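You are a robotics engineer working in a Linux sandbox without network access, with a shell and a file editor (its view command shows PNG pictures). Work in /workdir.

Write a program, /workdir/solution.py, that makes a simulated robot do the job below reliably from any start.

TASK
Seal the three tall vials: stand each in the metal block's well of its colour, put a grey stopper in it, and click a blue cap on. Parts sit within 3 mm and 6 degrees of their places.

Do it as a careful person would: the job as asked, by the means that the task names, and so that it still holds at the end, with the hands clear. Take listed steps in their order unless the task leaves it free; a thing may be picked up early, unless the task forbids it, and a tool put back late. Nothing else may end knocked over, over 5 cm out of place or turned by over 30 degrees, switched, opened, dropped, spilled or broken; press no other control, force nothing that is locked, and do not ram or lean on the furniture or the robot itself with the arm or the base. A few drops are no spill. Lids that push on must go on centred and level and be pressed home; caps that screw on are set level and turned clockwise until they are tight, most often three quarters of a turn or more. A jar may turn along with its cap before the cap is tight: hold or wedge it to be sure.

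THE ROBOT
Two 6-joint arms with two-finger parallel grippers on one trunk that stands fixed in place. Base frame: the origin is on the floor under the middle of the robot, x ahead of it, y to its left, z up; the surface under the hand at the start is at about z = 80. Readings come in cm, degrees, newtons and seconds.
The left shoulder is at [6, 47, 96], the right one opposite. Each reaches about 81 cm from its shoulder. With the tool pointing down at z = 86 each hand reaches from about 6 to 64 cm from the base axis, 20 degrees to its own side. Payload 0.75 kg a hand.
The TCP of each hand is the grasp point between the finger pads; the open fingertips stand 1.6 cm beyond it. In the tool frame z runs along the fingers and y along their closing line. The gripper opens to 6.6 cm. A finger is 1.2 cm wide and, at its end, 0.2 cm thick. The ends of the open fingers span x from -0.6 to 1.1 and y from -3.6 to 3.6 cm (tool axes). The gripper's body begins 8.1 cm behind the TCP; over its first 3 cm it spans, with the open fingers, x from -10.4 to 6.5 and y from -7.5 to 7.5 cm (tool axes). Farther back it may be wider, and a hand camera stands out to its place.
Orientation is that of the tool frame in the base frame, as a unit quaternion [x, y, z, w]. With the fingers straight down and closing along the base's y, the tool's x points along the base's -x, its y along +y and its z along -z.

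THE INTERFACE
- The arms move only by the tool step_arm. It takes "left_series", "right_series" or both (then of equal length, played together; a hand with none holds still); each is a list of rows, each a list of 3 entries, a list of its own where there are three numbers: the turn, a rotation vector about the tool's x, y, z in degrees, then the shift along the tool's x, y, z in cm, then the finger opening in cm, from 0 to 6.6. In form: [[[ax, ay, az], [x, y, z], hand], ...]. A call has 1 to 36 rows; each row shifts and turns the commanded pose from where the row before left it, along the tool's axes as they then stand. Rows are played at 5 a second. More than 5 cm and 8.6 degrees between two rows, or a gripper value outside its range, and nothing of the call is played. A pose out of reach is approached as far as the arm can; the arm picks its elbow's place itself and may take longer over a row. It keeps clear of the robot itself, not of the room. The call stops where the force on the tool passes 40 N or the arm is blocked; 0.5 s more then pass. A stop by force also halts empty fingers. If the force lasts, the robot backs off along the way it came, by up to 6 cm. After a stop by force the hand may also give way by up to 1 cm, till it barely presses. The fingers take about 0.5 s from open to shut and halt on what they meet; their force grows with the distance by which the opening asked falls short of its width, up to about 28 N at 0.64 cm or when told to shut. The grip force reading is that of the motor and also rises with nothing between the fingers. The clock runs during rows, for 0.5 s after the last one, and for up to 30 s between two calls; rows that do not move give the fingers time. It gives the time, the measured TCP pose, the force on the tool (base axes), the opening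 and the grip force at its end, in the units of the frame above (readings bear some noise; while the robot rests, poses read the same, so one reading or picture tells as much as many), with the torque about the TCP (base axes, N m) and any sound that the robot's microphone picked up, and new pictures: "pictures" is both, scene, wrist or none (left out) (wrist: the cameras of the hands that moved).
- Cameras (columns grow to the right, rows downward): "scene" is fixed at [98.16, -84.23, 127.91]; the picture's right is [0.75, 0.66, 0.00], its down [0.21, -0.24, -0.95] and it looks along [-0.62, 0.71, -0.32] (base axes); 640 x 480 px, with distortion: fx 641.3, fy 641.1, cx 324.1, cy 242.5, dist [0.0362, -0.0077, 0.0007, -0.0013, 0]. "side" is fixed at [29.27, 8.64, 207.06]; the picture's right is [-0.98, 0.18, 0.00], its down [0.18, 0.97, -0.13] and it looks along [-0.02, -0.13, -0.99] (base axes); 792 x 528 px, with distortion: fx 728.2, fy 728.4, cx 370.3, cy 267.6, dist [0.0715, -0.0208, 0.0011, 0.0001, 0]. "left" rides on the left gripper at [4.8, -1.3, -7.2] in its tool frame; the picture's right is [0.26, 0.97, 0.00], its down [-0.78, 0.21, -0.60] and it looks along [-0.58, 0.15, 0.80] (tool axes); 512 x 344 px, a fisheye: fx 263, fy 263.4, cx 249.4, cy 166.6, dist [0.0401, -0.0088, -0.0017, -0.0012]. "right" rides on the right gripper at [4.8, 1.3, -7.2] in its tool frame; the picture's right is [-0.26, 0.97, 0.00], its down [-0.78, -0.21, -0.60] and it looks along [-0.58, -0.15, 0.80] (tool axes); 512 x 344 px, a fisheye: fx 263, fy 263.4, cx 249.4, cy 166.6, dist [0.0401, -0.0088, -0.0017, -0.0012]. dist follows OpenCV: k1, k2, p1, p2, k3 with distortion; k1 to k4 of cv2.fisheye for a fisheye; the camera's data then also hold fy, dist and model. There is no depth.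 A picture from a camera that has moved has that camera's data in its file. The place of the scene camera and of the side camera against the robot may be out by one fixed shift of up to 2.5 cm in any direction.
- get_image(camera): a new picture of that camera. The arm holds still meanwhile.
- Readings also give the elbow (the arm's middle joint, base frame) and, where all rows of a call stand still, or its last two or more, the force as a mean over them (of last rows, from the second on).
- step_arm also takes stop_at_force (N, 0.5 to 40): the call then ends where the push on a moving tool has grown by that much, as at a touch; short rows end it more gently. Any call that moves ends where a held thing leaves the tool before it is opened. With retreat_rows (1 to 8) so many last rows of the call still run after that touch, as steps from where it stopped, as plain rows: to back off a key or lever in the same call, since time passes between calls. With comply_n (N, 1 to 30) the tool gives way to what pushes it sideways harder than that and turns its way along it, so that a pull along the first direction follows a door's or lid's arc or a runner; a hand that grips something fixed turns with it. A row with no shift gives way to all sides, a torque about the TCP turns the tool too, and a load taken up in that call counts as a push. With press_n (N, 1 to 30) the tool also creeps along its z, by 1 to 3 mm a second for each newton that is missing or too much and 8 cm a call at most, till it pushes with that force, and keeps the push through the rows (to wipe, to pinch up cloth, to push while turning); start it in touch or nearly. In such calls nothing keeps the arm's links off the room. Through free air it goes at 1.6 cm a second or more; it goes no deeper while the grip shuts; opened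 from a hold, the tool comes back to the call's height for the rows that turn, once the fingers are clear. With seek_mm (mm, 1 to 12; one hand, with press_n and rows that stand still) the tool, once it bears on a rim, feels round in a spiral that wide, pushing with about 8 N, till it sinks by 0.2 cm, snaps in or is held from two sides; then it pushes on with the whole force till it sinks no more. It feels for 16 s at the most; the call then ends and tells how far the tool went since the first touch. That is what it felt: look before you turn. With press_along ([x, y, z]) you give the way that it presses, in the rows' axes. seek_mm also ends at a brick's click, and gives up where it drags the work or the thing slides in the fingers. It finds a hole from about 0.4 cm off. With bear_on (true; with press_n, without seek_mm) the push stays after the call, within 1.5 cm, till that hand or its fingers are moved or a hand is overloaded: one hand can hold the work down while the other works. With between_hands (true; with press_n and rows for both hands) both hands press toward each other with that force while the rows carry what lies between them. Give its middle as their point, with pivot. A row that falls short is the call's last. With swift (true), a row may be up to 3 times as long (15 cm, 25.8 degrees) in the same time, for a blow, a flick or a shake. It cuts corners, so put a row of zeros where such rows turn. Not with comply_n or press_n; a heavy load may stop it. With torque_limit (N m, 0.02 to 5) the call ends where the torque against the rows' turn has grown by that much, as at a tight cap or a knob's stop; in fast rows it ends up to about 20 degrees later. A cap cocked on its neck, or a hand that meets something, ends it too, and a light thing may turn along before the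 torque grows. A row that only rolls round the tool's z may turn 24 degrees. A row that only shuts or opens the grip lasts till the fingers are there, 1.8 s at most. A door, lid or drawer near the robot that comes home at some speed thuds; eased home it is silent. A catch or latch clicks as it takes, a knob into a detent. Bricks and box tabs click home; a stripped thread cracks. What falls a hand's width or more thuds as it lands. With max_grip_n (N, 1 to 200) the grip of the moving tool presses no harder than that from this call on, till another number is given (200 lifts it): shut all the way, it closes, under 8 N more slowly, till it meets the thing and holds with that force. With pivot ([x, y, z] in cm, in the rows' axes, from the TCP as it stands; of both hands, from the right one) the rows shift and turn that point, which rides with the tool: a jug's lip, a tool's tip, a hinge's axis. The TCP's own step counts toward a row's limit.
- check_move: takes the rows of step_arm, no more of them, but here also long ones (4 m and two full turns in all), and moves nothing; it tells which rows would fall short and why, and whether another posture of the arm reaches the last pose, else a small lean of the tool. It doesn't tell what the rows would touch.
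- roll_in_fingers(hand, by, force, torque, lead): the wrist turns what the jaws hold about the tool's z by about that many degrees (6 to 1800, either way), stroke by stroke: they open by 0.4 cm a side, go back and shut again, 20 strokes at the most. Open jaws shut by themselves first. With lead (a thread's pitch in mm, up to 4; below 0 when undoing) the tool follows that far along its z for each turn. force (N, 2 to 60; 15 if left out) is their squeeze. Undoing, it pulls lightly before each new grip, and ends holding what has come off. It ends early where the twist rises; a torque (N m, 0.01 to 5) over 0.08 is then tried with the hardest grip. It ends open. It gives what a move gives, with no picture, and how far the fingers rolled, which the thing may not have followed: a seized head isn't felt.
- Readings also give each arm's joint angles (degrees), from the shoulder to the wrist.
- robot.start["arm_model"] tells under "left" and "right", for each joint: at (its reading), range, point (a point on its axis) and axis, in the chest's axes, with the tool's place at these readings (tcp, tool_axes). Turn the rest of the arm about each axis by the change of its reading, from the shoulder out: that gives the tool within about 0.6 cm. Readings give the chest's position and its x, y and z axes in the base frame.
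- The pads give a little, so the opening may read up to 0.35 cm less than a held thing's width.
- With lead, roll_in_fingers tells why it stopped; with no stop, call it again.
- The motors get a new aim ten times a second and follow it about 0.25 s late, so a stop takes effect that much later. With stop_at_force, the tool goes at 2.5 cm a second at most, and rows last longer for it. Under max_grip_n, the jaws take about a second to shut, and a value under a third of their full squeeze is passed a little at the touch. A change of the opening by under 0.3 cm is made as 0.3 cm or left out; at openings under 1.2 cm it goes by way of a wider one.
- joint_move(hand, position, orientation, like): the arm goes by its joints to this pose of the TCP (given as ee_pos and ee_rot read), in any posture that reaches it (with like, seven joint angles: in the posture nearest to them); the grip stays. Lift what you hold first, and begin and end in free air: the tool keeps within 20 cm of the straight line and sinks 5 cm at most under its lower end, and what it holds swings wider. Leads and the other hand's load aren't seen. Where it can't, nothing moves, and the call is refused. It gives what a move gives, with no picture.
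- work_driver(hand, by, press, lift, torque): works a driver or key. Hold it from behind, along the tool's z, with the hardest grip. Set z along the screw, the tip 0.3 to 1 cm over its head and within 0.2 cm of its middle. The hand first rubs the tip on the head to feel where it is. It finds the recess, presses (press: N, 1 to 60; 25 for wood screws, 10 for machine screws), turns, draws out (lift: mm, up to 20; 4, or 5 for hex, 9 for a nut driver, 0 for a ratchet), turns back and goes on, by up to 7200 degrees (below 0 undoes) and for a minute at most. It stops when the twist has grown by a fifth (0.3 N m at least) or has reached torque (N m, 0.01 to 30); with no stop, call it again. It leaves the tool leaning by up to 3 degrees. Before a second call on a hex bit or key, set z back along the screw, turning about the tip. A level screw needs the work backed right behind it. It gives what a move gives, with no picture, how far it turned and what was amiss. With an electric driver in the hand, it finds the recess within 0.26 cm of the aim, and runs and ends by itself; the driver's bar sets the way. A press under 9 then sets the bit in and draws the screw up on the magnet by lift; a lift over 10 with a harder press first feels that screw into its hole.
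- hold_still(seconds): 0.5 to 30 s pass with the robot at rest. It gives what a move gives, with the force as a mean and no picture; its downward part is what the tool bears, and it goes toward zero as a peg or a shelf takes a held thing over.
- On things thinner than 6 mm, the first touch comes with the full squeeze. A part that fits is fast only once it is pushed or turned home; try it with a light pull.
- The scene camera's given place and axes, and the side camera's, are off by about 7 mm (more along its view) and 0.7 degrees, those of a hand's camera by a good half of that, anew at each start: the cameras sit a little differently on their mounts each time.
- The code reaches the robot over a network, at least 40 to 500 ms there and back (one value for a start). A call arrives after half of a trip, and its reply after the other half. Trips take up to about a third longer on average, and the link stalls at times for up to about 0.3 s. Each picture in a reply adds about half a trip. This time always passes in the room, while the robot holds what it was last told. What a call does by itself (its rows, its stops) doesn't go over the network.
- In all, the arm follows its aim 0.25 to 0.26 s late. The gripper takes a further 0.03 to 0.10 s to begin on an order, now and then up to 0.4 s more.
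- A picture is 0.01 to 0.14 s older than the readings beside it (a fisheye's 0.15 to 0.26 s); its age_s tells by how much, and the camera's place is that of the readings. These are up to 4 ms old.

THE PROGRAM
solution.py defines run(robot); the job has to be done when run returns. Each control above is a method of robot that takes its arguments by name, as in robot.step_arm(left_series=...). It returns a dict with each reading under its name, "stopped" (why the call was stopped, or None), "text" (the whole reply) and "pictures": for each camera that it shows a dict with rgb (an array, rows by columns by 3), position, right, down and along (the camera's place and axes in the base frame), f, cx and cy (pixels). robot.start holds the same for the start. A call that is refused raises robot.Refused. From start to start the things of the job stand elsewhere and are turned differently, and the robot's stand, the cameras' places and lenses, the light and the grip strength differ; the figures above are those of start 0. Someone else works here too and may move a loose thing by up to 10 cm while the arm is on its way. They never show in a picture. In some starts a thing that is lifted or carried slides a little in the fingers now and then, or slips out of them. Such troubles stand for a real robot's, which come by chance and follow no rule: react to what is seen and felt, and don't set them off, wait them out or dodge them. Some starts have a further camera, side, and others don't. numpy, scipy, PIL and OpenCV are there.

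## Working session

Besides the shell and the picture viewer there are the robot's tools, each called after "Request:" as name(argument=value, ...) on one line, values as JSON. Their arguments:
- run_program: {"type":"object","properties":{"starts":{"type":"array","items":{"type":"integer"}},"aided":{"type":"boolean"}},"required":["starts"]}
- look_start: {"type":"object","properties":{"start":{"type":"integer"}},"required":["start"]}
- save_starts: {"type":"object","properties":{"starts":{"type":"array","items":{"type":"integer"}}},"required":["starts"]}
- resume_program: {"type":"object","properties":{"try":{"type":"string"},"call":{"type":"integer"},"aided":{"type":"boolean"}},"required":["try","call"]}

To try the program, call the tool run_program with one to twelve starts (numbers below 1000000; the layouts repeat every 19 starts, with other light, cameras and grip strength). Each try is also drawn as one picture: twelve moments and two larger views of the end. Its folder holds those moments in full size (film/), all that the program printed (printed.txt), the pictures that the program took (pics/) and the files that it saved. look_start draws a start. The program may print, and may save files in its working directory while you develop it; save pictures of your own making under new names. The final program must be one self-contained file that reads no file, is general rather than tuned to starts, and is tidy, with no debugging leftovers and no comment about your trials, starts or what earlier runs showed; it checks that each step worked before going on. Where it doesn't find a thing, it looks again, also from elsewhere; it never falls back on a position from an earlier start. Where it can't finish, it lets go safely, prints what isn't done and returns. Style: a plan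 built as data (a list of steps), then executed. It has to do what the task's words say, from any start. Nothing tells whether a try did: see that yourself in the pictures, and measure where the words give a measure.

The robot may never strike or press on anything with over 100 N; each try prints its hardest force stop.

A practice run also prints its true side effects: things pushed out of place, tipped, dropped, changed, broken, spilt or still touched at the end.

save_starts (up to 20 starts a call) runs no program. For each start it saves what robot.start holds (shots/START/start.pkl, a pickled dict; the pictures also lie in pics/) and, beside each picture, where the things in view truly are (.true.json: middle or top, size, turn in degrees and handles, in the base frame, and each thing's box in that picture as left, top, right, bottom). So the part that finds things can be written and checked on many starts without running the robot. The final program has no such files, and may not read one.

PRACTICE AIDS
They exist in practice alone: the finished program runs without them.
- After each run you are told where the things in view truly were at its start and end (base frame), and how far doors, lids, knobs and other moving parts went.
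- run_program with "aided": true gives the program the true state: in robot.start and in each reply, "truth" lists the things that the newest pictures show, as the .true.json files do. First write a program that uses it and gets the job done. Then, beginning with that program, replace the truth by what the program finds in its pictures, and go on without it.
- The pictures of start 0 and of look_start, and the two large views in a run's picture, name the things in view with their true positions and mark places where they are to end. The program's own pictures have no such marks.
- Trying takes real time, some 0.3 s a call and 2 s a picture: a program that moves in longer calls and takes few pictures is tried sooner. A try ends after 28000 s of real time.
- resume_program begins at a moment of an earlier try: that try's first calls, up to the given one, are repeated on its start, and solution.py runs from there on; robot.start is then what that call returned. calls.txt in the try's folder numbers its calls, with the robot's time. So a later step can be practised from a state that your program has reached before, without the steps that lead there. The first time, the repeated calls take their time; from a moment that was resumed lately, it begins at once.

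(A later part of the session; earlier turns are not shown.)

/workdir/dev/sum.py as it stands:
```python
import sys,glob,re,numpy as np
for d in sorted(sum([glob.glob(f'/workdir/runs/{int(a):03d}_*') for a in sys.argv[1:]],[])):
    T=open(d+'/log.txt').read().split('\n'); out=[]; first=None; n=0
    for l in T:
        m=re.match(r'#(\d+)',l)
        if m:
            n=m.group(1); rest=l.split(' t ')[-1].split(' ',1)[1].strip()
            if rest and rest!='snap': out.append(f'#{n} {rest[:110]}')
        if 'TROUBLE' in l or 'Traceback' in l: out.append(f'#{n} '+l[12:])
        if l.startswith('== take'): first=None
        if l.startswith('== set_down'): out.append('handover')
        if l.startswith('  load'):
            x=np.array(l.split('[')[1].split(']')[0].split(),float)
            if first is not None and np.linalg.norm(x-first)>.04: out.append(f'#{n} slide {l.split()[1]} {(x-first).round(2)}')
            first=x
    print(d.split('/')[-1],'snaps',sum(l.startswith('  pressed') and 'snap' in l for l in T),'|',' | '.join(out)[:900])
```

Request:
run_program(starts=[1,4,5,7,8,9,11,12], aided=true)

```text
start 1: the program ran to its end; ended at 681 s after 367 calls; force stops 0; side effects: none; picture: runs/017_start1/film.png
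truly, at the start (base frame, cm): sealing block middle [38.8, -2.2, 81.4], turned 16.0 degrees; wood headspace vial middle [34.5, 19.0, 83.7], turned -135.0 degrees; rubber stopper middle [44.4, 6.3, 80.7], turned 99.0 degrees; cork headspace vial middle [53.5, 17.5, 83.7], turned -123.0 degrees; rubber stopper middle [52.1, 11.9, 80.7], turned -36.0 degrees; resin headspace vial middle [32.0, 9.4, 83.7], turned -149.0 degrees; rubber stopper middle [35.8, -20.9, 80.7], turned -72.0 degrees; snap cap middle [52.3, -25.2, 80.7], turned -91.0 degrees; snap cap middle [51.7, -7.8, 80.7], turned 180.0 degrees; snap cap middle [51.8, -15.6, 80.7], turned -145.0 degrees; stopper holder middle [45.0, -18.0, 80.4], turned -90.0 degrees; vial holder middle [41.5, 20.0, 80.8], turned -90.0 degrees; bench cloth middle [65.8, -25.2, 80.1], its own corners [[55.5, -15.2, 80.1], [55.6, -34.9, 80.1], [75.4, -34.9, 80.1], [75.3, -15.1, 80.1]], 100% lying open
truly, at the end (base frame, cm): sealing block middle [38.8, -2.2, 81.4], turned 16.0 degrees; wood headspace vial middle [33.5, -3.7, 84.6], turned -112.0 degrees; rubber stopper middle [44.1, -0.7, 88.2], turned 94.0 degrees; cork headspace vial middle [38.9, -2.2, 84.6], turned -129.0 degrees; rubber stopper middle [33.5, -3.7, 88.2], turned -31.0 degrees; resin headspace vial middle [44.1, -0.7, 84.6], turned -145.0 degrees; rubber stopper middle [38.9, -2.2, 88.2], turned -70.0 degrees; snap cap middle [33.5, -3.7, 88.5], turned -68.0 degrees; snap cap middle [44.1, -0.7, 88.5], turned 159.0 degrees; snap cap middle [38.9, -2.2, 88.5], turned -135.0 degrees; vial holder middle [41.5, 20.0, 80.8], turned -90.0 degrees
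truly, parts that move: balance power key slides from 0 (shut) to 2 (open) mm: -0 at the start, -0 to -0 on the way, -0 at the end; tare key slides from 0 (shut) to 2 (open) mm: -0 at the start, -0 to -0 on the way, -0 at the end

start 4: the program ran to its end; ended at 587 s after 413 calls; force stops 0; side effects: none; picture: runs/017_start4/film.png
truly, at the start (base frame, cm): sealing block middle [51.7, -8.8, 81.4], turned 4.0 degrees; wood headspace vial middle [39.0, 3.5, 83.7], turned -18.0 degrees; rubber stopper middle [36.4, -24.4, 80.7], turned 165.0 degrees; cork headspace vial middle [49.5, 21.3, 83.7], turned 131.0 degrees; rubber stopper middle [38.3, -12.1, 80.7], turned -17.0 degrees; resin headspace vial middle [50.8, 8.0, 83.7], turned -157.0 degrees; rubber stopper middle [38.6, -16.2, 80.7], turned 137.0 degrees; snap cap middle [38.4, -2.0, 80.7], turned -48.0 degrees; snap cap middle [46.6, 0.2, 80.7], turned -169.0 degrees; snap cap middle [33.1, -1.7, 80.7], turned 70.0 degrees; vial holder middle [41.5, 15.0, 80.8], turned -90.0 degrees; stopper holder middle [45.0, -23.0, 80.4], turned -90.0 degrees; bowl of water middle [65.0, 20.0, 82.5], turned -90.0 degrees; bench cloth middle [65.8, -30.2, 80.1], its own corners [[55.5, -20.2, 80.1], [55.6, -39.9, 80.1], [75.4, -39.9, 80.1], [75.3, -20.2, 80.1]], 100% lying open
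truly, at the end (base frame, cm): sealing block middle [51.7, -8.8, 81.4], turned 4.0 degrees; wood headspace vial middle [46.3, -9.2, 84.6], turned -31.0 degrees; rubber stopper middle [46.3, -9.1, 88.2], turned 170.0 degrees; cork headspace vial middle [51.8, -8.8, 84.6], turned 111.0 degrees; rubber stopper middle [57.3, -8.4, 88.2], turned -69.0 degrees; resin headspace vial middle [57.2, -8.3, 84.6], turned 171.0 degrees; rubber stopper middle [51.8, -8.8, 88.2], turned 124.0 degrees; snap cap middle [51.8, -8.8, 88.5], turned -33.0 degrees; snap cap middle [57.2, -8.3, 88.5], turned -140.0 degrees; snap cap middle [46.3, -9.2, 88.5], turned 46.0 degrees; stopper holder middle [45.0, -23.0, 80.4], turned -90.0 degrees
truly, parts that move: balance power key slides from 0 (shut) to 2 (open) mm: -0 at the start, -0 to -0 on the way, -0 at the end; tare key slides from 0 (shut) to 2 (open) mm: -0 at the start, -0 to -0 on the way, -0 at the end
the vial doesn't go in
the cap doesn't go in

start 5: the program ran to its end; ended at 668 s after 424 calls; force stops 0; side effects: none; picture: runs/017_start5/film.png
truly, at the start (base frame, cm): sealing block middle [45.8, -3.2, 81.4], turned -105.0 degrees; wood headspace vial middle [44.4, 10.6, 83.7], turned 10.0 degrees; rubber stopper middle [33.4, -2.5, 80.7], turned -87.0 degrees; cork headspace vial middle [31.9, 2.4, 83.7], turned 21.0 degrees; rubber stopper middle [30.7, -11.5, 80.7], turned 146.0 degrees; resin headspace vial middle [38.0, 28.1, 83.7], turned -125.0 degrees; rubber stopper middle [43.8, -22.3, 80.7], turned -10.0 degrees; snap cap middle [29.5, -29.2, 80.7], turned -37.0 degrees; snap cap middle [36.9, 2.5, 80.7], turned -109.0 degrees; snap cap middle [48.7, -17.9, 80.7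], turned 167.0 degrees; vial holder middle [36.5, 15.0, 80.8], turned -90.0 degrees; stopper holder middle [40.0, -23.0, 80.4], turned -90.0 degrees; bench cloth middle [60.8, -30.2, 80.1], its own corners [[50.5, -20.2, 80.1], [50.6, -39.9, 80.1], [70.4, -39.9, 80.1], [70.3, -20.1, 80.1]], 100% lying open; bowl of water middle [60.0, 20.0, 82.5], turned -90.0 degrees; sponge middle [74.8, -38.3, 81.6]
truly, at the end (base frame, cm): sealing block middle [45.8, -3.2, 81.4], turned -105.0 degrees; wood headspace vial middle [47.2, 2.1, 84.6], turned 4.0 degrees; rubber stopper middle [47.2, 2.1, 88.2], turned -103.0 degrees; cork headspace vial middle [45.8, -3.2, 84.6], turned 6.0 degrees; rubber stopper middle [45.8, -3.2, 88.2], turned 151.0 degrees; resin headspace vial middle [44.4, -8.5, 84.6], turned -177.0 degrees; rubber stopper middle [44.4, -8.5, 88.2], turned 35.0 degrees; snap cap middle [44.4, -8.5, 88.5], turned -30.0 degrees; snap cap middle [47.2, 2.1, 88.5], turned -91.0 degrees; snap cap middle [45.8, -3.2, 88.5], turned -179.0 degrees; stopper holder middle [40.0, -23.0, 80.4], turned -90.0 degrees
truly, parts that move: balance power key slides from 0 (shut) to 2 (open) mm: -0 at the start, -0 to -0 on the way, -0 at the end; tare key slides from 0 (shut) to 2 (open) mm: -0 at the start, -0 to -0 on the way, -0 at the end

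start 7: the program ran to its end; ended at 391 s after 225 calls; force stops 0; side effects: none; picture: runs/017_start7/film.png
truly, at the start (base frame, cm): sealing block middle [42.6, 5.1, 81.4], turned -93.0 degrees; wood headspace vial middle [29.8, 9.4, 83.7], turned -26.0 degrees; rubber stopper middle [26.2, 17.3, 80.7], turned 169.0 degrees; cork headspace vial middle [34.8, 9.9, 83.7], turned 107.0 degrees; rubber stopper middle [23.6, -3.8, 80.7], turned -10.0 degrees; resin headspace vial middle [40.5, 18.4, 83.7], turned 35.0 degrees; rubber stopper middle [35.9, 4.3, 80.7], turned -13.0 degrees; snap cap middle [40.8, -22.6, 80.7], turned -128.0 degrees; snap cap middle [43.1, -13.7, 80.7], turned 18.0 degrees; snap cap middle [29.8, 2.0, 80.7], turned 43.0 degrees; stopper holder middle [35.0, -13.0, 80.4], turned -90.0 degrees; vial holder middle [31.5, 25.0, 80.8], turned -90.0 degrees; bench cloth middle [55.8, -20.2, 80.1], its own corners [[45.5, -10.2, 80.1], [45.6, -29.9, 80.1], [65.4, -29.9, 80.1], [65.3, -10.1, 80.1]], 100% lying open; bowl of water middle [55.0, 30.0, 82.5], turned -90.0 degrees
truly, at the end (base frame, cm): sealing block middle [42.6, 5.1, 81.4], turned -93.0 degrees; wood headspace vial middle [42.9, 10.7, 84.6], turned -32.0 degrees; rubber stopper middle [42.6, 5.1, 88.2], turned 116.0 degrees; cork headspace vial middle [42.6, 5.1, 84.6], turned 64.0 degrees; rubber stopper middle [23.6, -3.8, 80.7], turned -10.0 degrees; resin headspace vial middle [42.3, -0.4, 84.6], turned 22.0 degrees; rubber stopper middle [42.3, -0.4, 88.2], turned -69.0 degrees; snap cap middle [40.8, -22.6, 80.7], turned -128.0 degrees; snap cap middle [43.1, -13.7, 80.7], turned 18.0 degrees; snap cap middle [29.8, 2.0, 80.7],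 turned 43.0 degrees; stopper holder middle [35.0, -13.0, 80.4], turned -90.0 degrees; vial holder middle [31.5, 25.0, 80.8], turned -90.0 degrees; bowl of water middle [55.0, 30.0, 82.5], turned -90.0 degrees; bench cloth middle [55.8, -20.2, 80.1], its own corners [[45.5, -10.2, 80.1], [45.6, -29.9, 80.1], [65.4, -29.9, 80.1], [65.3, -10.1, 80.1]], 100% lying open; marker pen middle [73.5, 20.0, 80.9], turned -78.0 degrees; stirring rod middle [77.5, -3.0, 80.3], turned -88.0 degrees
truly, parts that move: balance power key slides from 0 (shut) to 2 (open) mm: -0 at the start, -0 to -0 on the way, -0 at the end; tare key slides from 0 (shut) to 2 (open) mm: -0 at the start, -0 to -0 on the way, -0 at the end
there is no room to bring a stopper to the red well
there is no room to bring a stopper to the red well
there is no room to bring a stopper to the red well
there is no room to bring a stopper to the red well
there is no room to bring a stopper to the red well
not done: stopper red

start 8: the program ran to its end; ended at 622 s after 391 calls; force stops 0; side effects: none; picture: runs/017_start8/film.png
truly, at the start (base frame, cm): sealing block middle [42.3, 11.4, 81.4], turned 105.0 degrees; wood headspace vial middle [29.6, 7.6, 83.7], turned -14.0 degrees; rubber stopper middle [24.0, -6.9, 80.7], turned 83.0 degrees; cork headspace vial middle [25.5, 19.0, 83.7], turned 159.0 degrees; rubber stopper middle [41.8, 26.1, 80.7], turned 62.0 degrees; resin headspace vial middle [39.2, 35.6, 83.7], turned 51.0 degrees; rubber stopper middle [40.8, -1.0, 80.7], turned 161.0 degrees; snap cap middle [25.3, 14.0, 80.7], turned 150.0 degrees; snap cap middle [34.2, 8.5, 80.7], turned -92.0 degrees; snap cap middle [27.1, -2.5, 80.7], turned -161.0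 degrees; stopper holder middle [35.0, -8.0, 80.4], turned -90.0 degrees; vial holder middle [31.5, 30.0, 80.8], turned -90.0 degrees; bowl of water middle [55.0, 35.0, 82.5], turned -90.0 degrees; bench cloth middle [55.8, -15.2, 80.1], its own corners [[45.5, -5.2, 80.1], [45.6, -24.9, 80.1], [65.4, -24.9, 80.1], [65.3, -5.2, 80.1]], 100% lying open; balance power key middle [69.2, 48.2, 86.8], slid to -0.0 (shut 0.0, open 0.2); tare key middle [69.2, 51.0, 86.8], slid to -0.0 (shut 0.0, open 0.2)
truly, at the end (base frame, cm): sealing block middle [42.3, 11.4, 81.4], turned 105.0 degrees; wood headspace vial middle [43.8, 6.1, 84.6], turned -1.0 degrees; rubber stopper middle [40.8, 16.7, 88.2], turned 135.0 degrees; cork headspace vial middle [42.3, 11.5, 84.6], turned 173.0 degrees; rubber stopper middle [42.3, 11.4, 88.2], turned 71.0 degrees; resin headspace vial middle [40.8, 16.7, 84.6], turned 35.0 degrees; rubber stopper middle [43.8, 6.1, 88.2], turned -180.0 degrees; snap cap middle [42.3, 11.5, 88.5], turned 164.0 degrees; snap cap middle [43.8, 6.1, 88.5], turned -119.0 degrees; snap cap middle [40.2, 16.9, 89.0], turned -155.0 degrees; vial holder middle [31.5, 30.0, 80.8], turned -90.0 degrees
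truly, parts that move: balance power key slides from 0 (shut) to 2 (open) mm: -0 at the start, -0 to -0 on the way, -0 at the end; tare key slides from 0 (shut) to 2 (open) mm: -0 at the start, -0 to -0 on the way, -0 at the end
the cap isn't seen in the fingers
the cap doesn't go in

start 9: the program ran to its end; ended at 673 s after 396 calls; force stops 0; side effects: none; picture: runs/017_start9/film.png
truly, at the start (base frame, cm): sealing block middle [37.0, 5.9, 81.4], turned -91.0 degrees; wood headspace vial middle [39.2, 24.3, 83.7], turned 44.0 degrees; rubber stopper middle [28.8, -8.3, 80.7], turned -144.0 degrees; cork headspace vial middle [48.0, 19.2, 83.7], turned -121.0 degrees; rubber stopper middle [47.3, -22.0, 80.7], turned -34.0 degrees; resin headspace vial middle [48.4, 27.8, 83.7], turned 32.0 degrees; rubber stopper middle [48.5, -16.8, 80.7], turned -161.0 degrees; snap cap middle [29.7, 1.1, 80.7], turned 12.0 degrees; snap cap middle [29.9, -16.2, 80.7], turned -142.0 degrees; snap cap middle [44.6, 0.7, 80.7], turned -77.0 degrees; stopper holder middle [40.0, -13.0, 80.4], turned -90.0 degrees; vial holder middle [35.3, 25.0, 80.8], turned -102.0 degrees; bench cloth middle [60.8, -20.2, 80.1], its own corners [[50.5, -10.2, 80.1], [50.6, -29.9, 80.1], [70.4, -29.9, 80.1], [70.3, -10.2, 80.1]], 100% lying open
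truly, at the end (base frame, cm): sealing block middle [37.0, 5.9, 81.4], turned -91.0 degrees; wood headspace vial middle [37.1, 11.5, 84.6], turned 17.0 degrees; rubber stopper middle [37.2, 11.5, 88.2], turned -135.0 degrees; cork headspace vial middle [37.1, 5.8, 84.6], turned -151.0 degrees; rubber stopper middle [37.0, 5.8, 88.2], turned -5.0 degrees; resin headspace vial middle [36.9, 0.4, 84.6], turned -1.0 degrees; rubber stopper middle [36.9, 0.4, 88.2], turned -151.0 degrees; snap cap middle [36.9, 0.4, 88.5], turned 44.0 degrees; snap cap middle [37.1, 11.5, 88.5], turned -108.0 degrees; snap cap middle [37.1, 5.8, 88.5], turned -30.0 degrees; vial holder middle [35.0, 25.1, 80.8], turned -101.0 degrees
truly, parts that move: balance power key slides from 0 (shut) to 2 (open) mm: -0 at the start, -0 to -0 on the way, -0 at the end; tare key slides from 0 (shut) to 2 (open) mm: -0 at the start, -0 to -0 on the way, -0 at the end
the vial doesn't go in
the cap is no longer there

start 11: the program ran to its end; ended at 593 s after 365 calls; force stops 0; side effects: none; picture: runs/017_start11/film.png
truly, at the start (base frame, cm): sealing block middle [46.2, 16.4, 81.4], turned 99.0 degrees; wood headspace vial middle [26.0, 28.5, 83.7], turned -86.0 degrees; rubber stopper middle [33.4, 8.2, 80.7], turned -93.0 degrees; cork headspace vial middle [33.7, -3.6, 83.7], turned -168.0 degrees; rubber stopper middle [34.3, 15.5, 80.7], turned -8.0 degrees; resin headspace vial middle [43.7, 35.3, 83.7], turned 175.0 degrees; rubber stopper middle [33.7, -14.4, 80.7], turned 55.0 degrees; snap cap middle [41.4, 3.6, 80.7], turned 121.0 degrees; snap cap middle [28.2, -4.0, 80.7], turned -39.0 degrees; snap cap middle [46.4, -7.2, 80.7], turned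 -154.0 degrees; stopper holder middle [40.0, -8.0, 80.4], turned -90.0 degrees; vial holder middle [36.5, 30.0, 80.8], turned -90.0 degrees; bench cloth middle [60.8, -15.2, 80.1], its own corners [[50.5, -5.2, 80.1], [50.6, -24.9, 80.1], [70.4, -24.9, 80.1], [70.3, -5.1, 80.1]], 100% lying open; bowl of water middle [60.0, 35.0, 82.5], turned -90.0 degrees
truly, at the end (base frame, cm): sealing block middle [46.2, 16.4, 81.4], turned 99.0 degrees; wood headspace vial middle [47.1, 10.9, 84.6], turned -85.0 degrees; rubber stopper middle [46.2, 16.4, 88.2], turned -88.0 degrees; cork headspace vial middle [46.2, 16.4, 84.6], turned -155.0 degrees; rubber stopper middle [47.1, 10.9, 88.2], turned -9.0 degrees; resin headspace vial middle [45.4, 21.8, 84.6], turned 139.0 degrees; rubber stopper middle [45.4, 21.8, 88.2], turned 86.0 degrees; snap cap middle [46.2, 16.4, 88.5], turned -176.0 degrees; snap cap middle [47.1, 10.9, 88.5], turned -38.0 degrees; snap cap middle [45.4, 21.8, 88.5], turned -152.0 degrees; vial holder middle [36.5, 30.0, 80.8], turned -90.0 degrees
truly, parts that move: top drawer slides from 0 (shut) to 445 (open) mm: 0 at the start, 0 to 0 on the way, 0 at the end; balance power key slides from 0 (shut) to 2 (open) mm: -0 at the start, -0 to -0 on the way, -0 at the end

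start 12: the program ran to its end; ended at 409 s after 271 calls; force stops 0; side effects: sv stopper0 is still touched; picture: runs/017_start12/film.png
truly, at the start (base frame, cm): sealing block middle [48.6, 1.7, 81.4], turned 76.0 degrees; wood headspace vial middle [32.9, -6.2, 83.7], turned 55.0 degrees; rubber stopper middle [27.3, -4.4, 80.7], turned -171.0 degrees; cork headspace vial middle [33.1, -0.2, 83.7], turned -167.0 degrees; rubber stopper middle [33.5, -20.9, 80.7], turned 112.0 degrees; resin headspace vial middle [42.9, 15.4, 83.7], turned 115.0 degrees; rubber stopper middle [28.1, -12.5, 80.7], turned -3.0 degrees; snap cap middle [38.6, 1.6, 80.7], turned 51.0 degrees; snap cap middle [35.7, 6.7, 80.7], turned 158.0 degrees; snap cap middle [47.6, -25.6, 80.7], turned 135.0 degrees; vial holder middle [36.5, 20.0, 80.8], turned -90.0 degrees; stopper holder middle [40.0, -18.0, 80.4], turned -90.0 degrees; bowl of water middle [60.0, 25.0, 82.5], turned -90.0 degrees
truly, at the end (base frame, cm): sealing block middle [48.6, 1.7, 81.4], turned 76.0 degrees; wood headspace vial middle [47.3, -3.6, 84.6], turned 31.0 degrees; rubber stopper middle [47.9, 2.2, 91.1], turned -178.0 degrees; cork headspace vial middle [48.5, 1.7, 84.6], turned -153.0 degrees; rubber stopper middle [33.5, -20.9, 80.7], turned 112.0 degrees; resin headspace vial middle [49.9, 7.0, 84.6], turned 104.0 degrees; rubber stopper middle [48.5, 1.7, 88.2], turned -14.0 degrees; snap cap middle [38.6, 1.6, 80.7], turned 51.0 degrees; snap cap middle [35.7, 6.7, 80.7], turned 158.0 degrees; snap cap middle [47.6, -25.6, 80.7], turned 135.0 degrees; vial holder middle [36.5, 20.0, 80.8], turned -90.0 degrees; stopper holder middle [40.0, -18.0, 80.4], turned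 -90.0 degrees; bowl of water middle [60.0, 25.0, 82.5], turned -90.0 degrees; bench cloth middle [60.8, -25.2, 80.1], its own corners [[50.5, -15.2, 80.1], [50.6, -34.9, 80.1], [70.4, -34.9, 80.1], [70.3, -15.1, 80.1]], 100% lying open; marker pen middle [78.5, 15.0, 80.9], turned -78.0 degrees; stirring rod middle [82.5, -8.0, 80.3], turned -88.0 degrees
truly, parts that move: balance power key slides from 0 (shut) to 2 (open) mm: -0 at the start, -0 to -0 on the way, -0 at the end; tare key slides from 0 (shut) to 2 (open) mm: -0 at the start, -0 to -0 on the way, -0 at the end
the stopper isn't seen in its place
the stopper doesn't go in
the stopper doesn't go in
the stopper doesn't go in
the stopper doesn't go in
not done: stopper green
```

```bash
cd /workdir && wc -l src/*.py && python3 dev/sum.py 17 | cut -c1-220
```

```text
  117 src/a_base.py
  293 src/b_vision.py
   95 src/c_hand.py
  183 src/d_survey.py
  211 src/e_arm.py
  118 src/f_room.py
  396 src/g_job.py
 1413 total
017_start1 snaps 3 | 
017_start11 snaps 3 | 
017_start12 snaps 0 | #111 slide vial [0.23 0.   0.69] | #202 the stopper isn't seen in its place | #220 slide stopper [0.05 0.   0.21] | #228 the stopper doesn't go in | #244 the stopper doesn't go in | #257 the stopper
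017_start4 snaps 3 | #160 the vial doesn't go in | #313 the cap doesn't go in
017_start5 snaps 3 | handover | #400 slide cap [0.09 0.   0.23]
017_start7 snaps 0 | #225 there is no room to bring a stopper to the red well | #225 there is no room to bring a stopper to the red well | #225 there is no room to bring a stopper to the red well | #225 there is no room 
017_start8 snaps 2 | #143 slide vial [0.   0.   0.19] | #351 the cap isn't seen in the fingers | #367 the cap doesn't go in
017_start9 snaps 3 | #155 the vial doesn't go in | #279 the cap is no longer there
```

```bash
cd /workdir && cat src/a_base.py src/b_vision.py
```

```text
"""Seal three headspace vials: vial into its well, stopper into the vial, cap on top.

The arms' readings are some degrees off, so the program first calibrates each arm and
its hand camera on the things that lie on the bench.  From then on it measures parts by
fitting their outlines in the hand cameras' pictures.  Lengths are in cm.
"""
from dataclasses import dataclass, field
from itertools import combinations

import cv2
import numpy as np
from scipy.optimize import linear_sum_assignment
from scipy.spatial.transform import Rotation

HANDS = ("left", "right")
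COLOURS = ("red", "green", "yellow")
UP = np.array([0.0, 0.0, 1.0])

BENCH = 80.0
BLOCK_SIZE = (18.0, 6.0, 2.8)
PITCH = 5.6                 # between neighbouring wells, and between a holder's holes


class Trouble(Exception):
    """A step went wrong; it may be tried again."""


# ---------------------------------------------------------------- geometry

def unit(v):
    return v / np.linalg.norm(v, axis=-1, keepdims=True)


def turn(rotvec):
    return Rotation.from_rotvec(rotvec).as_matrix()


def turn_between(a, b):
    """Rotation vector, in the base frame, that takes orientation a to b."""
    return Rotation.from_matrix(b @ a.T).as_rotvec()


def angle(a, b):
    return np.degrees(np.arccos(np.clip(unit(a) @ unit(b), -1, 1)))


def level(azimuth):
    """Horizontal unit vector at this azimuth (degrees)."""
    return np.array([np.cos(np.radians(azimuth)), np.sin(np.radians(azimuth)), 0.0])


def azimuth_of(v):
    return np.degrees(np.arctan2(v[1], v[0]))


def apart(a, b):
    """Horizontal distance."""
    return np.hypot(a[0] - b[0], a[1] - b[1])


def frame_along(axis):
    """Rotation matrix whose third column is the axis."""
    x = unit(np.cross([0.0, 1.0, 0.0] if abs(axis[1]) < 0.9 else [1.0, 0.0, 0.0], axis))
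    return np.column_stack([x, np.cross(axis, x), axis])


def cylinder(centre, axis, radius, below, above):
    """Points round a cylinder about the centre."""
    circle = np.array([level(a) for a in range(0, 360, 30)]) @ frame_along(axis).T * radius
    return np.vstack([centre + circle + axis * z for z in np.linspace(-below, above, 5)])


def leaning(azimuth, lean):
    """Tool orientation with a level closing line; the fingers point down, leaning by
    `lean` degrees toward the azimuth."""
    z = level(azimuth) * np.sin(np.radians(lean)) - UP * np.cos(np.radians(lean))
    y = level(azimuth + 90)
    return np.column_stack([np.cross(y, z), y, z])


class Chain:
    """Kinematics of one arm as its readings have it (six joints, radians)."""
    USED = [0, 1, 3, 4, 5, 6]

    def __init__(self, model, chest):
        self.zero = np.radians(model["at"])[self.USED]
        self.limits = np.radians(model["range"])[self.USED]
        self.axes = unit(np.array(model["axis"], float)[self.USED])
        self.points = np.array(model["point"], float)[self.USED] + chest
        self.tcp = np.array(model["tcp"]) + chest
        self.tool = Rotation.from_matrix(np.array(model["tool_axes"]).T).as_matrix()
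        self.shoulder = self.points[1]

    def forward(self, q):
        """Tool position and orientation, and each joint's axis and a point on it."""
        R, t = np.eye(3), np.zeros(3)
        axes, points = [], []
        turns = turn(self.axes * (q - self.zero)[:, None])
        for axis, point, Q in zip(self.axes, self.points, turns):
            axes.append(R @ axis)
            points.append(R @ point + t)
            R, t = R @ Q, t + R @ (point - Q @ point)
        return R @ self.tcp + t, R @ self.tool, np.array(axes), np.array(points)

    def inverse(self, p, R, q, pose=None):
        """Joints near q that put the tool at (p, R), or None; pose corrects `forward`."""
        for _ in range(25):
            state = self.forward(q)
            here, axes, points = state[0], state[2], state[3]
            true_p, true_R = pose(*state) if pose else state[:2]
            miss = np.r_[p - true_p, turn_between(true_R, R)]
            if np.abs(miss).max() < 1e-4:
                return q
            J = np.vstack([np.cross(axes, here - points).T, axes.T])
            step = np.linalg.solve(J.T @ J + 1e-5 * np.eye(6), J.T @ miss)
            q = q + step / max(1.0, np.abs(step).max() / 0.5)
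        return None


# ---------------------------------------------------------------- pictures

@dataclass(frozen=True)
class Shape:
    """A round thing.  Each section is (radius, height, radius, height) about the point
    that stands for the thing, which is `height` over the bench when it stands there."""
    sections: tuple
    height: float
    foot: float = 0.0       # how far the thing reaches below that point
    top: float = 0.0        # and above it


SHAPES = {
    "ring": Shape(((1.96, 0.0, 1.96, 0.0),), 2.8),
    "vial": Shape(((1.14, -0.84, 1.14, 0.84),), 4.7, 4.7, 2.8),     # its coloured band
    "stopper": Shape(((0.96, -0.2, 0.96, 0.2), (0.6, -1.02, 0.62, -0.5)), 1.17, 1.17, 0.2),
    "cap": Shape(((1.27, -0.68, 1.27, 0.68),), 0.71, 0.71, 0.69),
    "small hole": Shape(((0.6, 0.0, 0.6, 0.0),), 0.8),
    "large hole": Shape(((1.2, 0.0, 1.2, 0.0),), 1.6),
}
KINDS_OF = {"red": ("ring", "vial"), "green": ("ring", "vial"), "yellow": ("ring", "vial"),
            "blue": ("cap",), "grey": ("stopper",), "dark": ("small hole", "large hole")}
TINT_OF = {"stopper": "grey", "cap": "blue"}
TINTS = {"red": (1, -0.7, -0.3), "green": (-0.8, 1, -0.2), "yellow": (0.4, 0.6, -1),
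         "blue": (-0.2, -0.8, 1), "grey": (-0.33, -0.34, -0.33), "dark": (-0.33, -0.34, -0.33)}
HUES = {"red": (340, 374), "yellow": (38, 64), "green": (105, 172), "blue": (211, 248)}


@dataclass
class Fit:
    """A shape fitted in one picture."""
    kind: str
    colour: str
    centre: np.ndarray
    axis: np.ndarray
    support: float          # share of the whole outline that lies on an edge
    agreement: float        # the same share of the part that is in view
    scatter: float          # px
    size: float             # px
    information: np.ndarray


class Picture:
    """A hand camera's picture; R (columns right, down, along) and c place the camera."""

    def __init__(self, data):
        self.rgb = np.ascontiguousarray(data["rgb"]).astype(np.float32)
        self.focal = np.array([data["f"], data.get("fy", data["f"])])
        self.middle = np.array([data["cx"], data["cy"]])
        self.dist = np.array(data.get("dist", [0.0] * 4))[:4]
        axes = np.column_stack([data["right"], data["down"], data["along"]])
        self.R = Rotation.from_matrix(axes).as_matrix()
        self.c = np.array(data["position"], float)
        self.hidden = np.zeros(self.rgb.shape[:2], np.uint8)
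        self.masks = self._colour_masks()

    def _bend(self, theta):
        return 1 + sum(k * theta ** (2 * i + 2) for i, k in enumerate(self.dist))

    def project(self, points):
        v = (points - self.c) @ self.R
        r = np.hypot(v[..., 0], v[..., 1]) + 1e-9
        theta = np.minimum(np.arctan2(r, v[..., 2]), 1.5)
        return self.middle + self.focal * v[..., :2] * (theta * self._bend(theta) / r)[..., None]

    def rays(self, pixels):
        m = (np.asarray(pixels, float) - self.middle) / self.focal
        r = theta = np.linalg.norm(m, axis=-1, keepdims=True) + 1e-9
        for _ in range(6):
            theta = r / self._bend(theta)
        return np.concatenate([m / r * np.sin(theta), np.cos(theta)], -1) @ self.R.T

    def on_plane(self, pixels, z):
        ray = self.rays(pixels)
        return self.c + ray * ((z - self.c[2]) / np.minimum(ray[..., 2:], -1e-3))

    def in_view(self, pixels, margin=2):
        rows, columns = self.hidden.shape
        u, v = np.round(pixels[..., 0]).astype(int), np.round(pixels[..., 1]).astype(int)
        inside = (u >= margin) & (u < columns - margin) & (v >= margin) & (v < rows - margin)
        return inside & (self.hidden[np.clip(v, 0, rows - 1), np.clip(u, 0, columns - 1)] == 0)

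    def hide(self, points):
        """Take no notice of what the picture shows of the convex body round these points."""
        if ((points - self.c) @ self.R[:, 2]).min() > 0:
            hull = cv2.convexHull(np.round(self.project(points)).astype(np.int32))
            cv2.fillConvexPoly(self.hidden, hull, 1)

    @staticmethod
    def sample(image, pixels):
        return cv2.remap(image, pixels.astype(np.float32), None, cv2.INTER_LINEAR,
                         borderMode=cv2.BORDER_REPLICATE)

    def _colour_masks(self):
        smooth = cv2.GaussianBlur(self.rgb, (0, 0), 0.8)
        grey = smooth.mean(2)
        bright = smooth[(grey > np.percentile(grey, 55)) & (smooth.max(2) < 250)]
        if len(bright) > 500:
            white = np.median(bright, 0)
            gain = np.clip(white.mean() / white, 0.8, 1.25).astype(np.float32)
            self.rgb, smooth = self.rgb * gain, smooth * gain
        hue, saturation, value = cv2.split(cv2.cvtColor(smooth, cv2.COLOR_RGB2HSV))
        chroma = saturation * value
        masks = {name: ((hue - low) % 360 < high - low) & (saturation > 0.3) & (chroma > 22)
                 for name, (low, high) in HUES.items()}
        self.tinged = {name: masks[name] | (((hue - low + 22) % 360 < high - low + 44)
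                                            & (saturation <= 0.3) & (smooth @ TINTS[name] > 12))
                       for name, (low, high) in HUES.items()}       # glare makes colours pale
        around = cv2.morphologyEx(grey, cv2.MORPH_CLOSE, np.ones((75, 75), np.uint8))
        self.shade = grey / np.maximum(around, 1)
        self.plain = (saturation < 0.25) | (chroma < 18)
        self.vivid = saturation > 0.62
        return masks

    def blobs(self, colour):
        """Middle and area of each patch of this colour."""
        if colour in self.masks:
            layers = [self.masks[colour], self.masks[colour] & self.vivid]
        else:
            limits = (0.4, 0.55) if colour == "dark" else (0.45, 0.55, 0.65, 0.75)
            layers = [self.plain & (self.shade < limit) for limit in limits]
        for layer in layers:
            mask = (layer & (self.hidden == 0)).astype(np.uint8)
            for contour in cv2.findContours(mask, cv2.RETR_LIST, cv2.CHAIN_APPROX_SIMPLE)[0]:
                m = cv2.moments(cv2.convexHull(contour))
                if m["m00"] > 14 and cv2.contourArea(contour, True) < 0:
                    yield np.array([m["m10"], m["m01"]]) / m["m00"], m["m00"]

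    def outline(self, kind, centre, axis):
        """Points on the shape's outline (about its centre) and their outward normals."""
        phi = np.linspace(0, 2 * np.pi, 48, endpoint=False)
        circle = np.column_stack([np.cos(phi), np.sin(phi), 0 * phi]) @ frame_along(axis).T
        loops = []
        for r0, z0, r1, z1 in SHAPES[kind].sections:
            points = circle * r0 + axis * z0
            if z1 != z0:
                points = np.vstack([points, circle * r1 + axis * z1])
            hull = cv2.convexHull(self.project(centre + points).astype(np.float32),
                                  returnPoints=False)[:, 0]
            if kind == "vial":      # glass: only the band's near half counts
                facing = np.flatnonzero(circle @ (self.c - centre) > r0)
                if len(facing) > 4:
                    side = circle[facing] @ np.cross(axis, self.c - centre)
                    facing = facing[np.argsort(side)]
                    hull = np.r_[facing, facing[::-1] + len(phi)]
            loops.append(points[hull])
        pixels = [self.project(centre + loop).astype(np.float32) for loop in loops]
        points, normals = [], []
        for i, (loop, uv) in enumerate(zip(loops, pixels)):
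            run = np.r_[0, np.cumsum(np.linalg.norm(np.roll(uv, -1, 0) - uv, axis=1))]
            at = np.linspace(0, run[-1], int(np.clip(run[-1] / 2, 16, 90)), endpoint=False)
            along = np.column_stack([np.interp(at, run, np.r_[x, x[0]]) for x in loop.T])
            here = self.project(centre + along)
            tangent = unit(np.roll(here, -1, 0) - np.roll(here, 1, 0) + 1e-9)
            normal = tangent[:, ::-1] * [1, -1] * np.sign(cv2.contourArea(uv, True))
            keep = np.ones(len(at), bool)
            for other in pixels[:i] + pixels[i + 1:]:
                keep &= [cv2.pointPolygonTest(other, tuple(p), True) < -2 for p in here]
            points.append(along[keep])
            normals.append(normal[keep])
        return np.vstack(points), np.vstack(normals)

    def edges(self, colour, pixels, normals, reach):
        """How far along each normal the colour ends, and whether an edge is there."""
        steps = np.arange(-reach - 2.5, reach + 2.51, 0.5)
        line = pixels[:, None] + normals[:, None] * steps[:, None]
        beside = normals[:, None, ::-1] * [0.8, -0.8]
        profile = sum(self.sample(self.rgb, line + s * beside) for s in (-1, 0, 1)) / 3
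        tint = profile @ np.array(TINTS[colour])
        kernel = np.array([[1, 2, 2, 0, -2, -2, -1]]) / 5
        drop = cv2.filter2D(tint, -1, kernel)
        if colour == "grey":        # a finger behind it is darker, the bench is lighter
            drop = np.abs(drop)
        peak = (drop >= np.roll(drop, 1, 1)) & (drop >= np.roll(drop, -1, 1))
        score = drop * peak * np.exp(-0.5 * (steps / (0.8 * reach)) ** 2) * (abs(steps) <= reach)
        rows, best = np.arange(len(pixels)), np.clip(score.argmax(1), 4, len(steps) - 5)
        before, at, after = (drop[rows, best + i] for i in (-1, 0, 1))
        bend = np.minimum(before - 2 * at + after, -1e-6)
        offset = steps[best] + 0.25 * np.clip((before - after) / bend, -1, 1)
        found = score[rows, best] > 7
        inner = line[rows, best - 3]
        if colour in self.masks:
            mask = cv2.dilate(self.tinged[colour].astype(np.uint8), np.ones((3, 3), np.uint8))
            found &= self.sample(mask, inner[None])[0] > 0
        else:
            found &= self.sample(self.plain.astype(np.uint8), inner[None])[0] > 0
        return offset, found

    def fit(self, kind, colour, centre, axis=UP, reach=6.0, sway=0.0):
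        """Move the shape till its outline lies on edges; sway (radians) frees its axis."""
        centre, first_axis = np.array(centre, float), axis
        ray, distance = unit(centre - self.c), np.linalg.norm(centre - self.c)
        first = centre.copy()
        prior = np.zeros((5, 5))
        prior[:3, :3] = np.eye(3) * 1e-2 + np.outer(ray, ray) / (0.06 * distance) ** 2
        prior[3:, 3:] = np.eye(2) / max(sway, 1e-4) ** 2
        for reach in (reach, reach, max(2.0, reach / 2), 2.0, 2.0):
            points, normals = self.outline(kind, centre, axis)
            pixels = self.project(centre + points)
            visible = self.in_view(pixels)
            if visible.sum() < 8:
                return None
            offset, found = self.edges(colour, pixels, normals, reach)
            found &= visible
            if found.sum() < 8:
                return None
            across = frame_along(axis)[:, :2].T
            moves = list(np.eye(3)) + [np.outer(points @ axis, a) - np.outer(points @ a, axis)
                                       for a in across]
            J = np.column_stack([((self.project(centre + points + 1e-3 * m) - pixels)
                                  * normals).sum(1) * 1e3 for m in moves])
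            drift = np.r_[centre - first, across @ (axis - first_axis)]
            step = np.zeros(5)
            for scale in (reach, reach / 2, reach / 4, reach / 4):
                weight = found / (1 + ((offset - J @ step) / scale) ** 2) ** 2
                information = J.T @ (J * weight[:, None])
                step = np.linalg.solve(information + prior, J.T @ (weight * offset) - prior @ drift)
            centre, axis = centre + step[:3], unit(axis + step[3:] @ across)
            if not 0.5 < np.linalg.norm(centre - self.c) / distance < 2:
                return None
        error = np.abs(offset - J @ step)
        good = found & (error < 0.9)
        if good.sum() < 8:
            return None
        return Fit(kind, colour, centre, axis, good.mean(), good.sum() / visible.sum(),
                   np.sqrt(np.mean(error[good] ** 2)), np.ptp(pixels, axis=0).max(), information)

    def shows(self, kind, at):
        """The share of a standing thing's outline that is in view."""
        ray = unit(at - self.c)
        if ray @ self.R[:, 2] < 0.3 or kind == "vial" and angle(ray, -UP) < 22:
            return 0.0
        return self.in_view(self.project(at + self.outline(kind, at, UP)[0])).mean()

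    def sight(self, kind, colour, at, axis=UP, sway=0.0):
        """The fit of a thing that should be about here, or None if it isn't."""
        ray = at - self.c
        distance = np.linalg.norm(ray)
        best = None
        for reach in np.clip(np.array([0.08, 0.3, 0.6]) * self.focal[0] / distance, 2, 16):
            fit = self.fit(kind, colour, at, axis, reach, sway)
            if fit and fit.agreement > (best.agreement + 0.1 if best else 0.55) and fit.support > 0.25:
                off = fit.centre - at
                if (np.linalg.norm(np.cross(unit(ray), off)) < 0.8
                        and abs(unit(ray) @ off) < 0.12 * distance):
                    best = fit
        return best

    def fit_blob(self, kind, colour, middle, area, z, axis=UP):
        """Fit the shape to a patch, if the patch has about the size it would have at height z."""
        aim = np.array(middle)
        for _ in range(2):
            centre = self.on_plane(aim, z)
            if not 4 < np.linalg.norm(centre - self.c) < 60:
                return None
            pixels = self.project(centre + self.outline(kind, centre, axis)[0])
            m = cv2.moments(cv2.convexHull(pixels.astype(np.float32)))
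            if not 0.4 * m["m00"] < area < 2.0 * m["m00"]:
                return None
            aim += middle - np.array([m["m10"], m["m01"]]) / m["m00"]
        reach = np.clip(0.2 * np.sqrt(area), 2.5, 9)
        return self.fit(kind, colour, self.on_plane(aim, z), axis, reach)

    def standing_things(self):
        """Every known thing that the picture shows standing on the bench."""
        fits = []
        for colour, kinds in KINDS_OF.items():
            seen = []
            for middle, area in self.blobs(colour):
                if any(np.linalg.norm(middle - m) < 1.5 and 0.8 < area / a < 1.25 for m, a in seen):
                    continue
                seen.append((middle, area))
                for kind in kinds:
                    z = BENCH + SHAPES[kind].height
                    fit = self.fit_blob(kind, colour, middle, area, z)
                    if fit and fit.support > 0.6 and fit.agreement > 0.72 and fit.size > 9:
                        if 0.8 < (self.c[2] - fit.centre[2]) / (self.c[2] - z) < 1.25:
                            fits.append(fit)
        kept = []
        for fit in sorted(fits, key=lambda f: (f.colour not in HUES, f.colour == "dark"
                                               and f.agreement < 0.95, f.scatter - f.agreement)):
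            if not any(self.covers(other, fit) for other in kept):
                kept.append(fit)
        return kept

    def covers(self, one, other):
        """Whether the other's middle lies on the body of the one."""
        shape = SHAPES[one.kind]
        ends = [0.0] if other.colour in HUES else np.linspace(-shape.foot, shape.top, 9)
        body = self.project(one.centre + np.outer(ends, one.axis))
        return np.linalg.norm(body - self.project(other.centre), axis=1).min() < 0.45 * one.size
```

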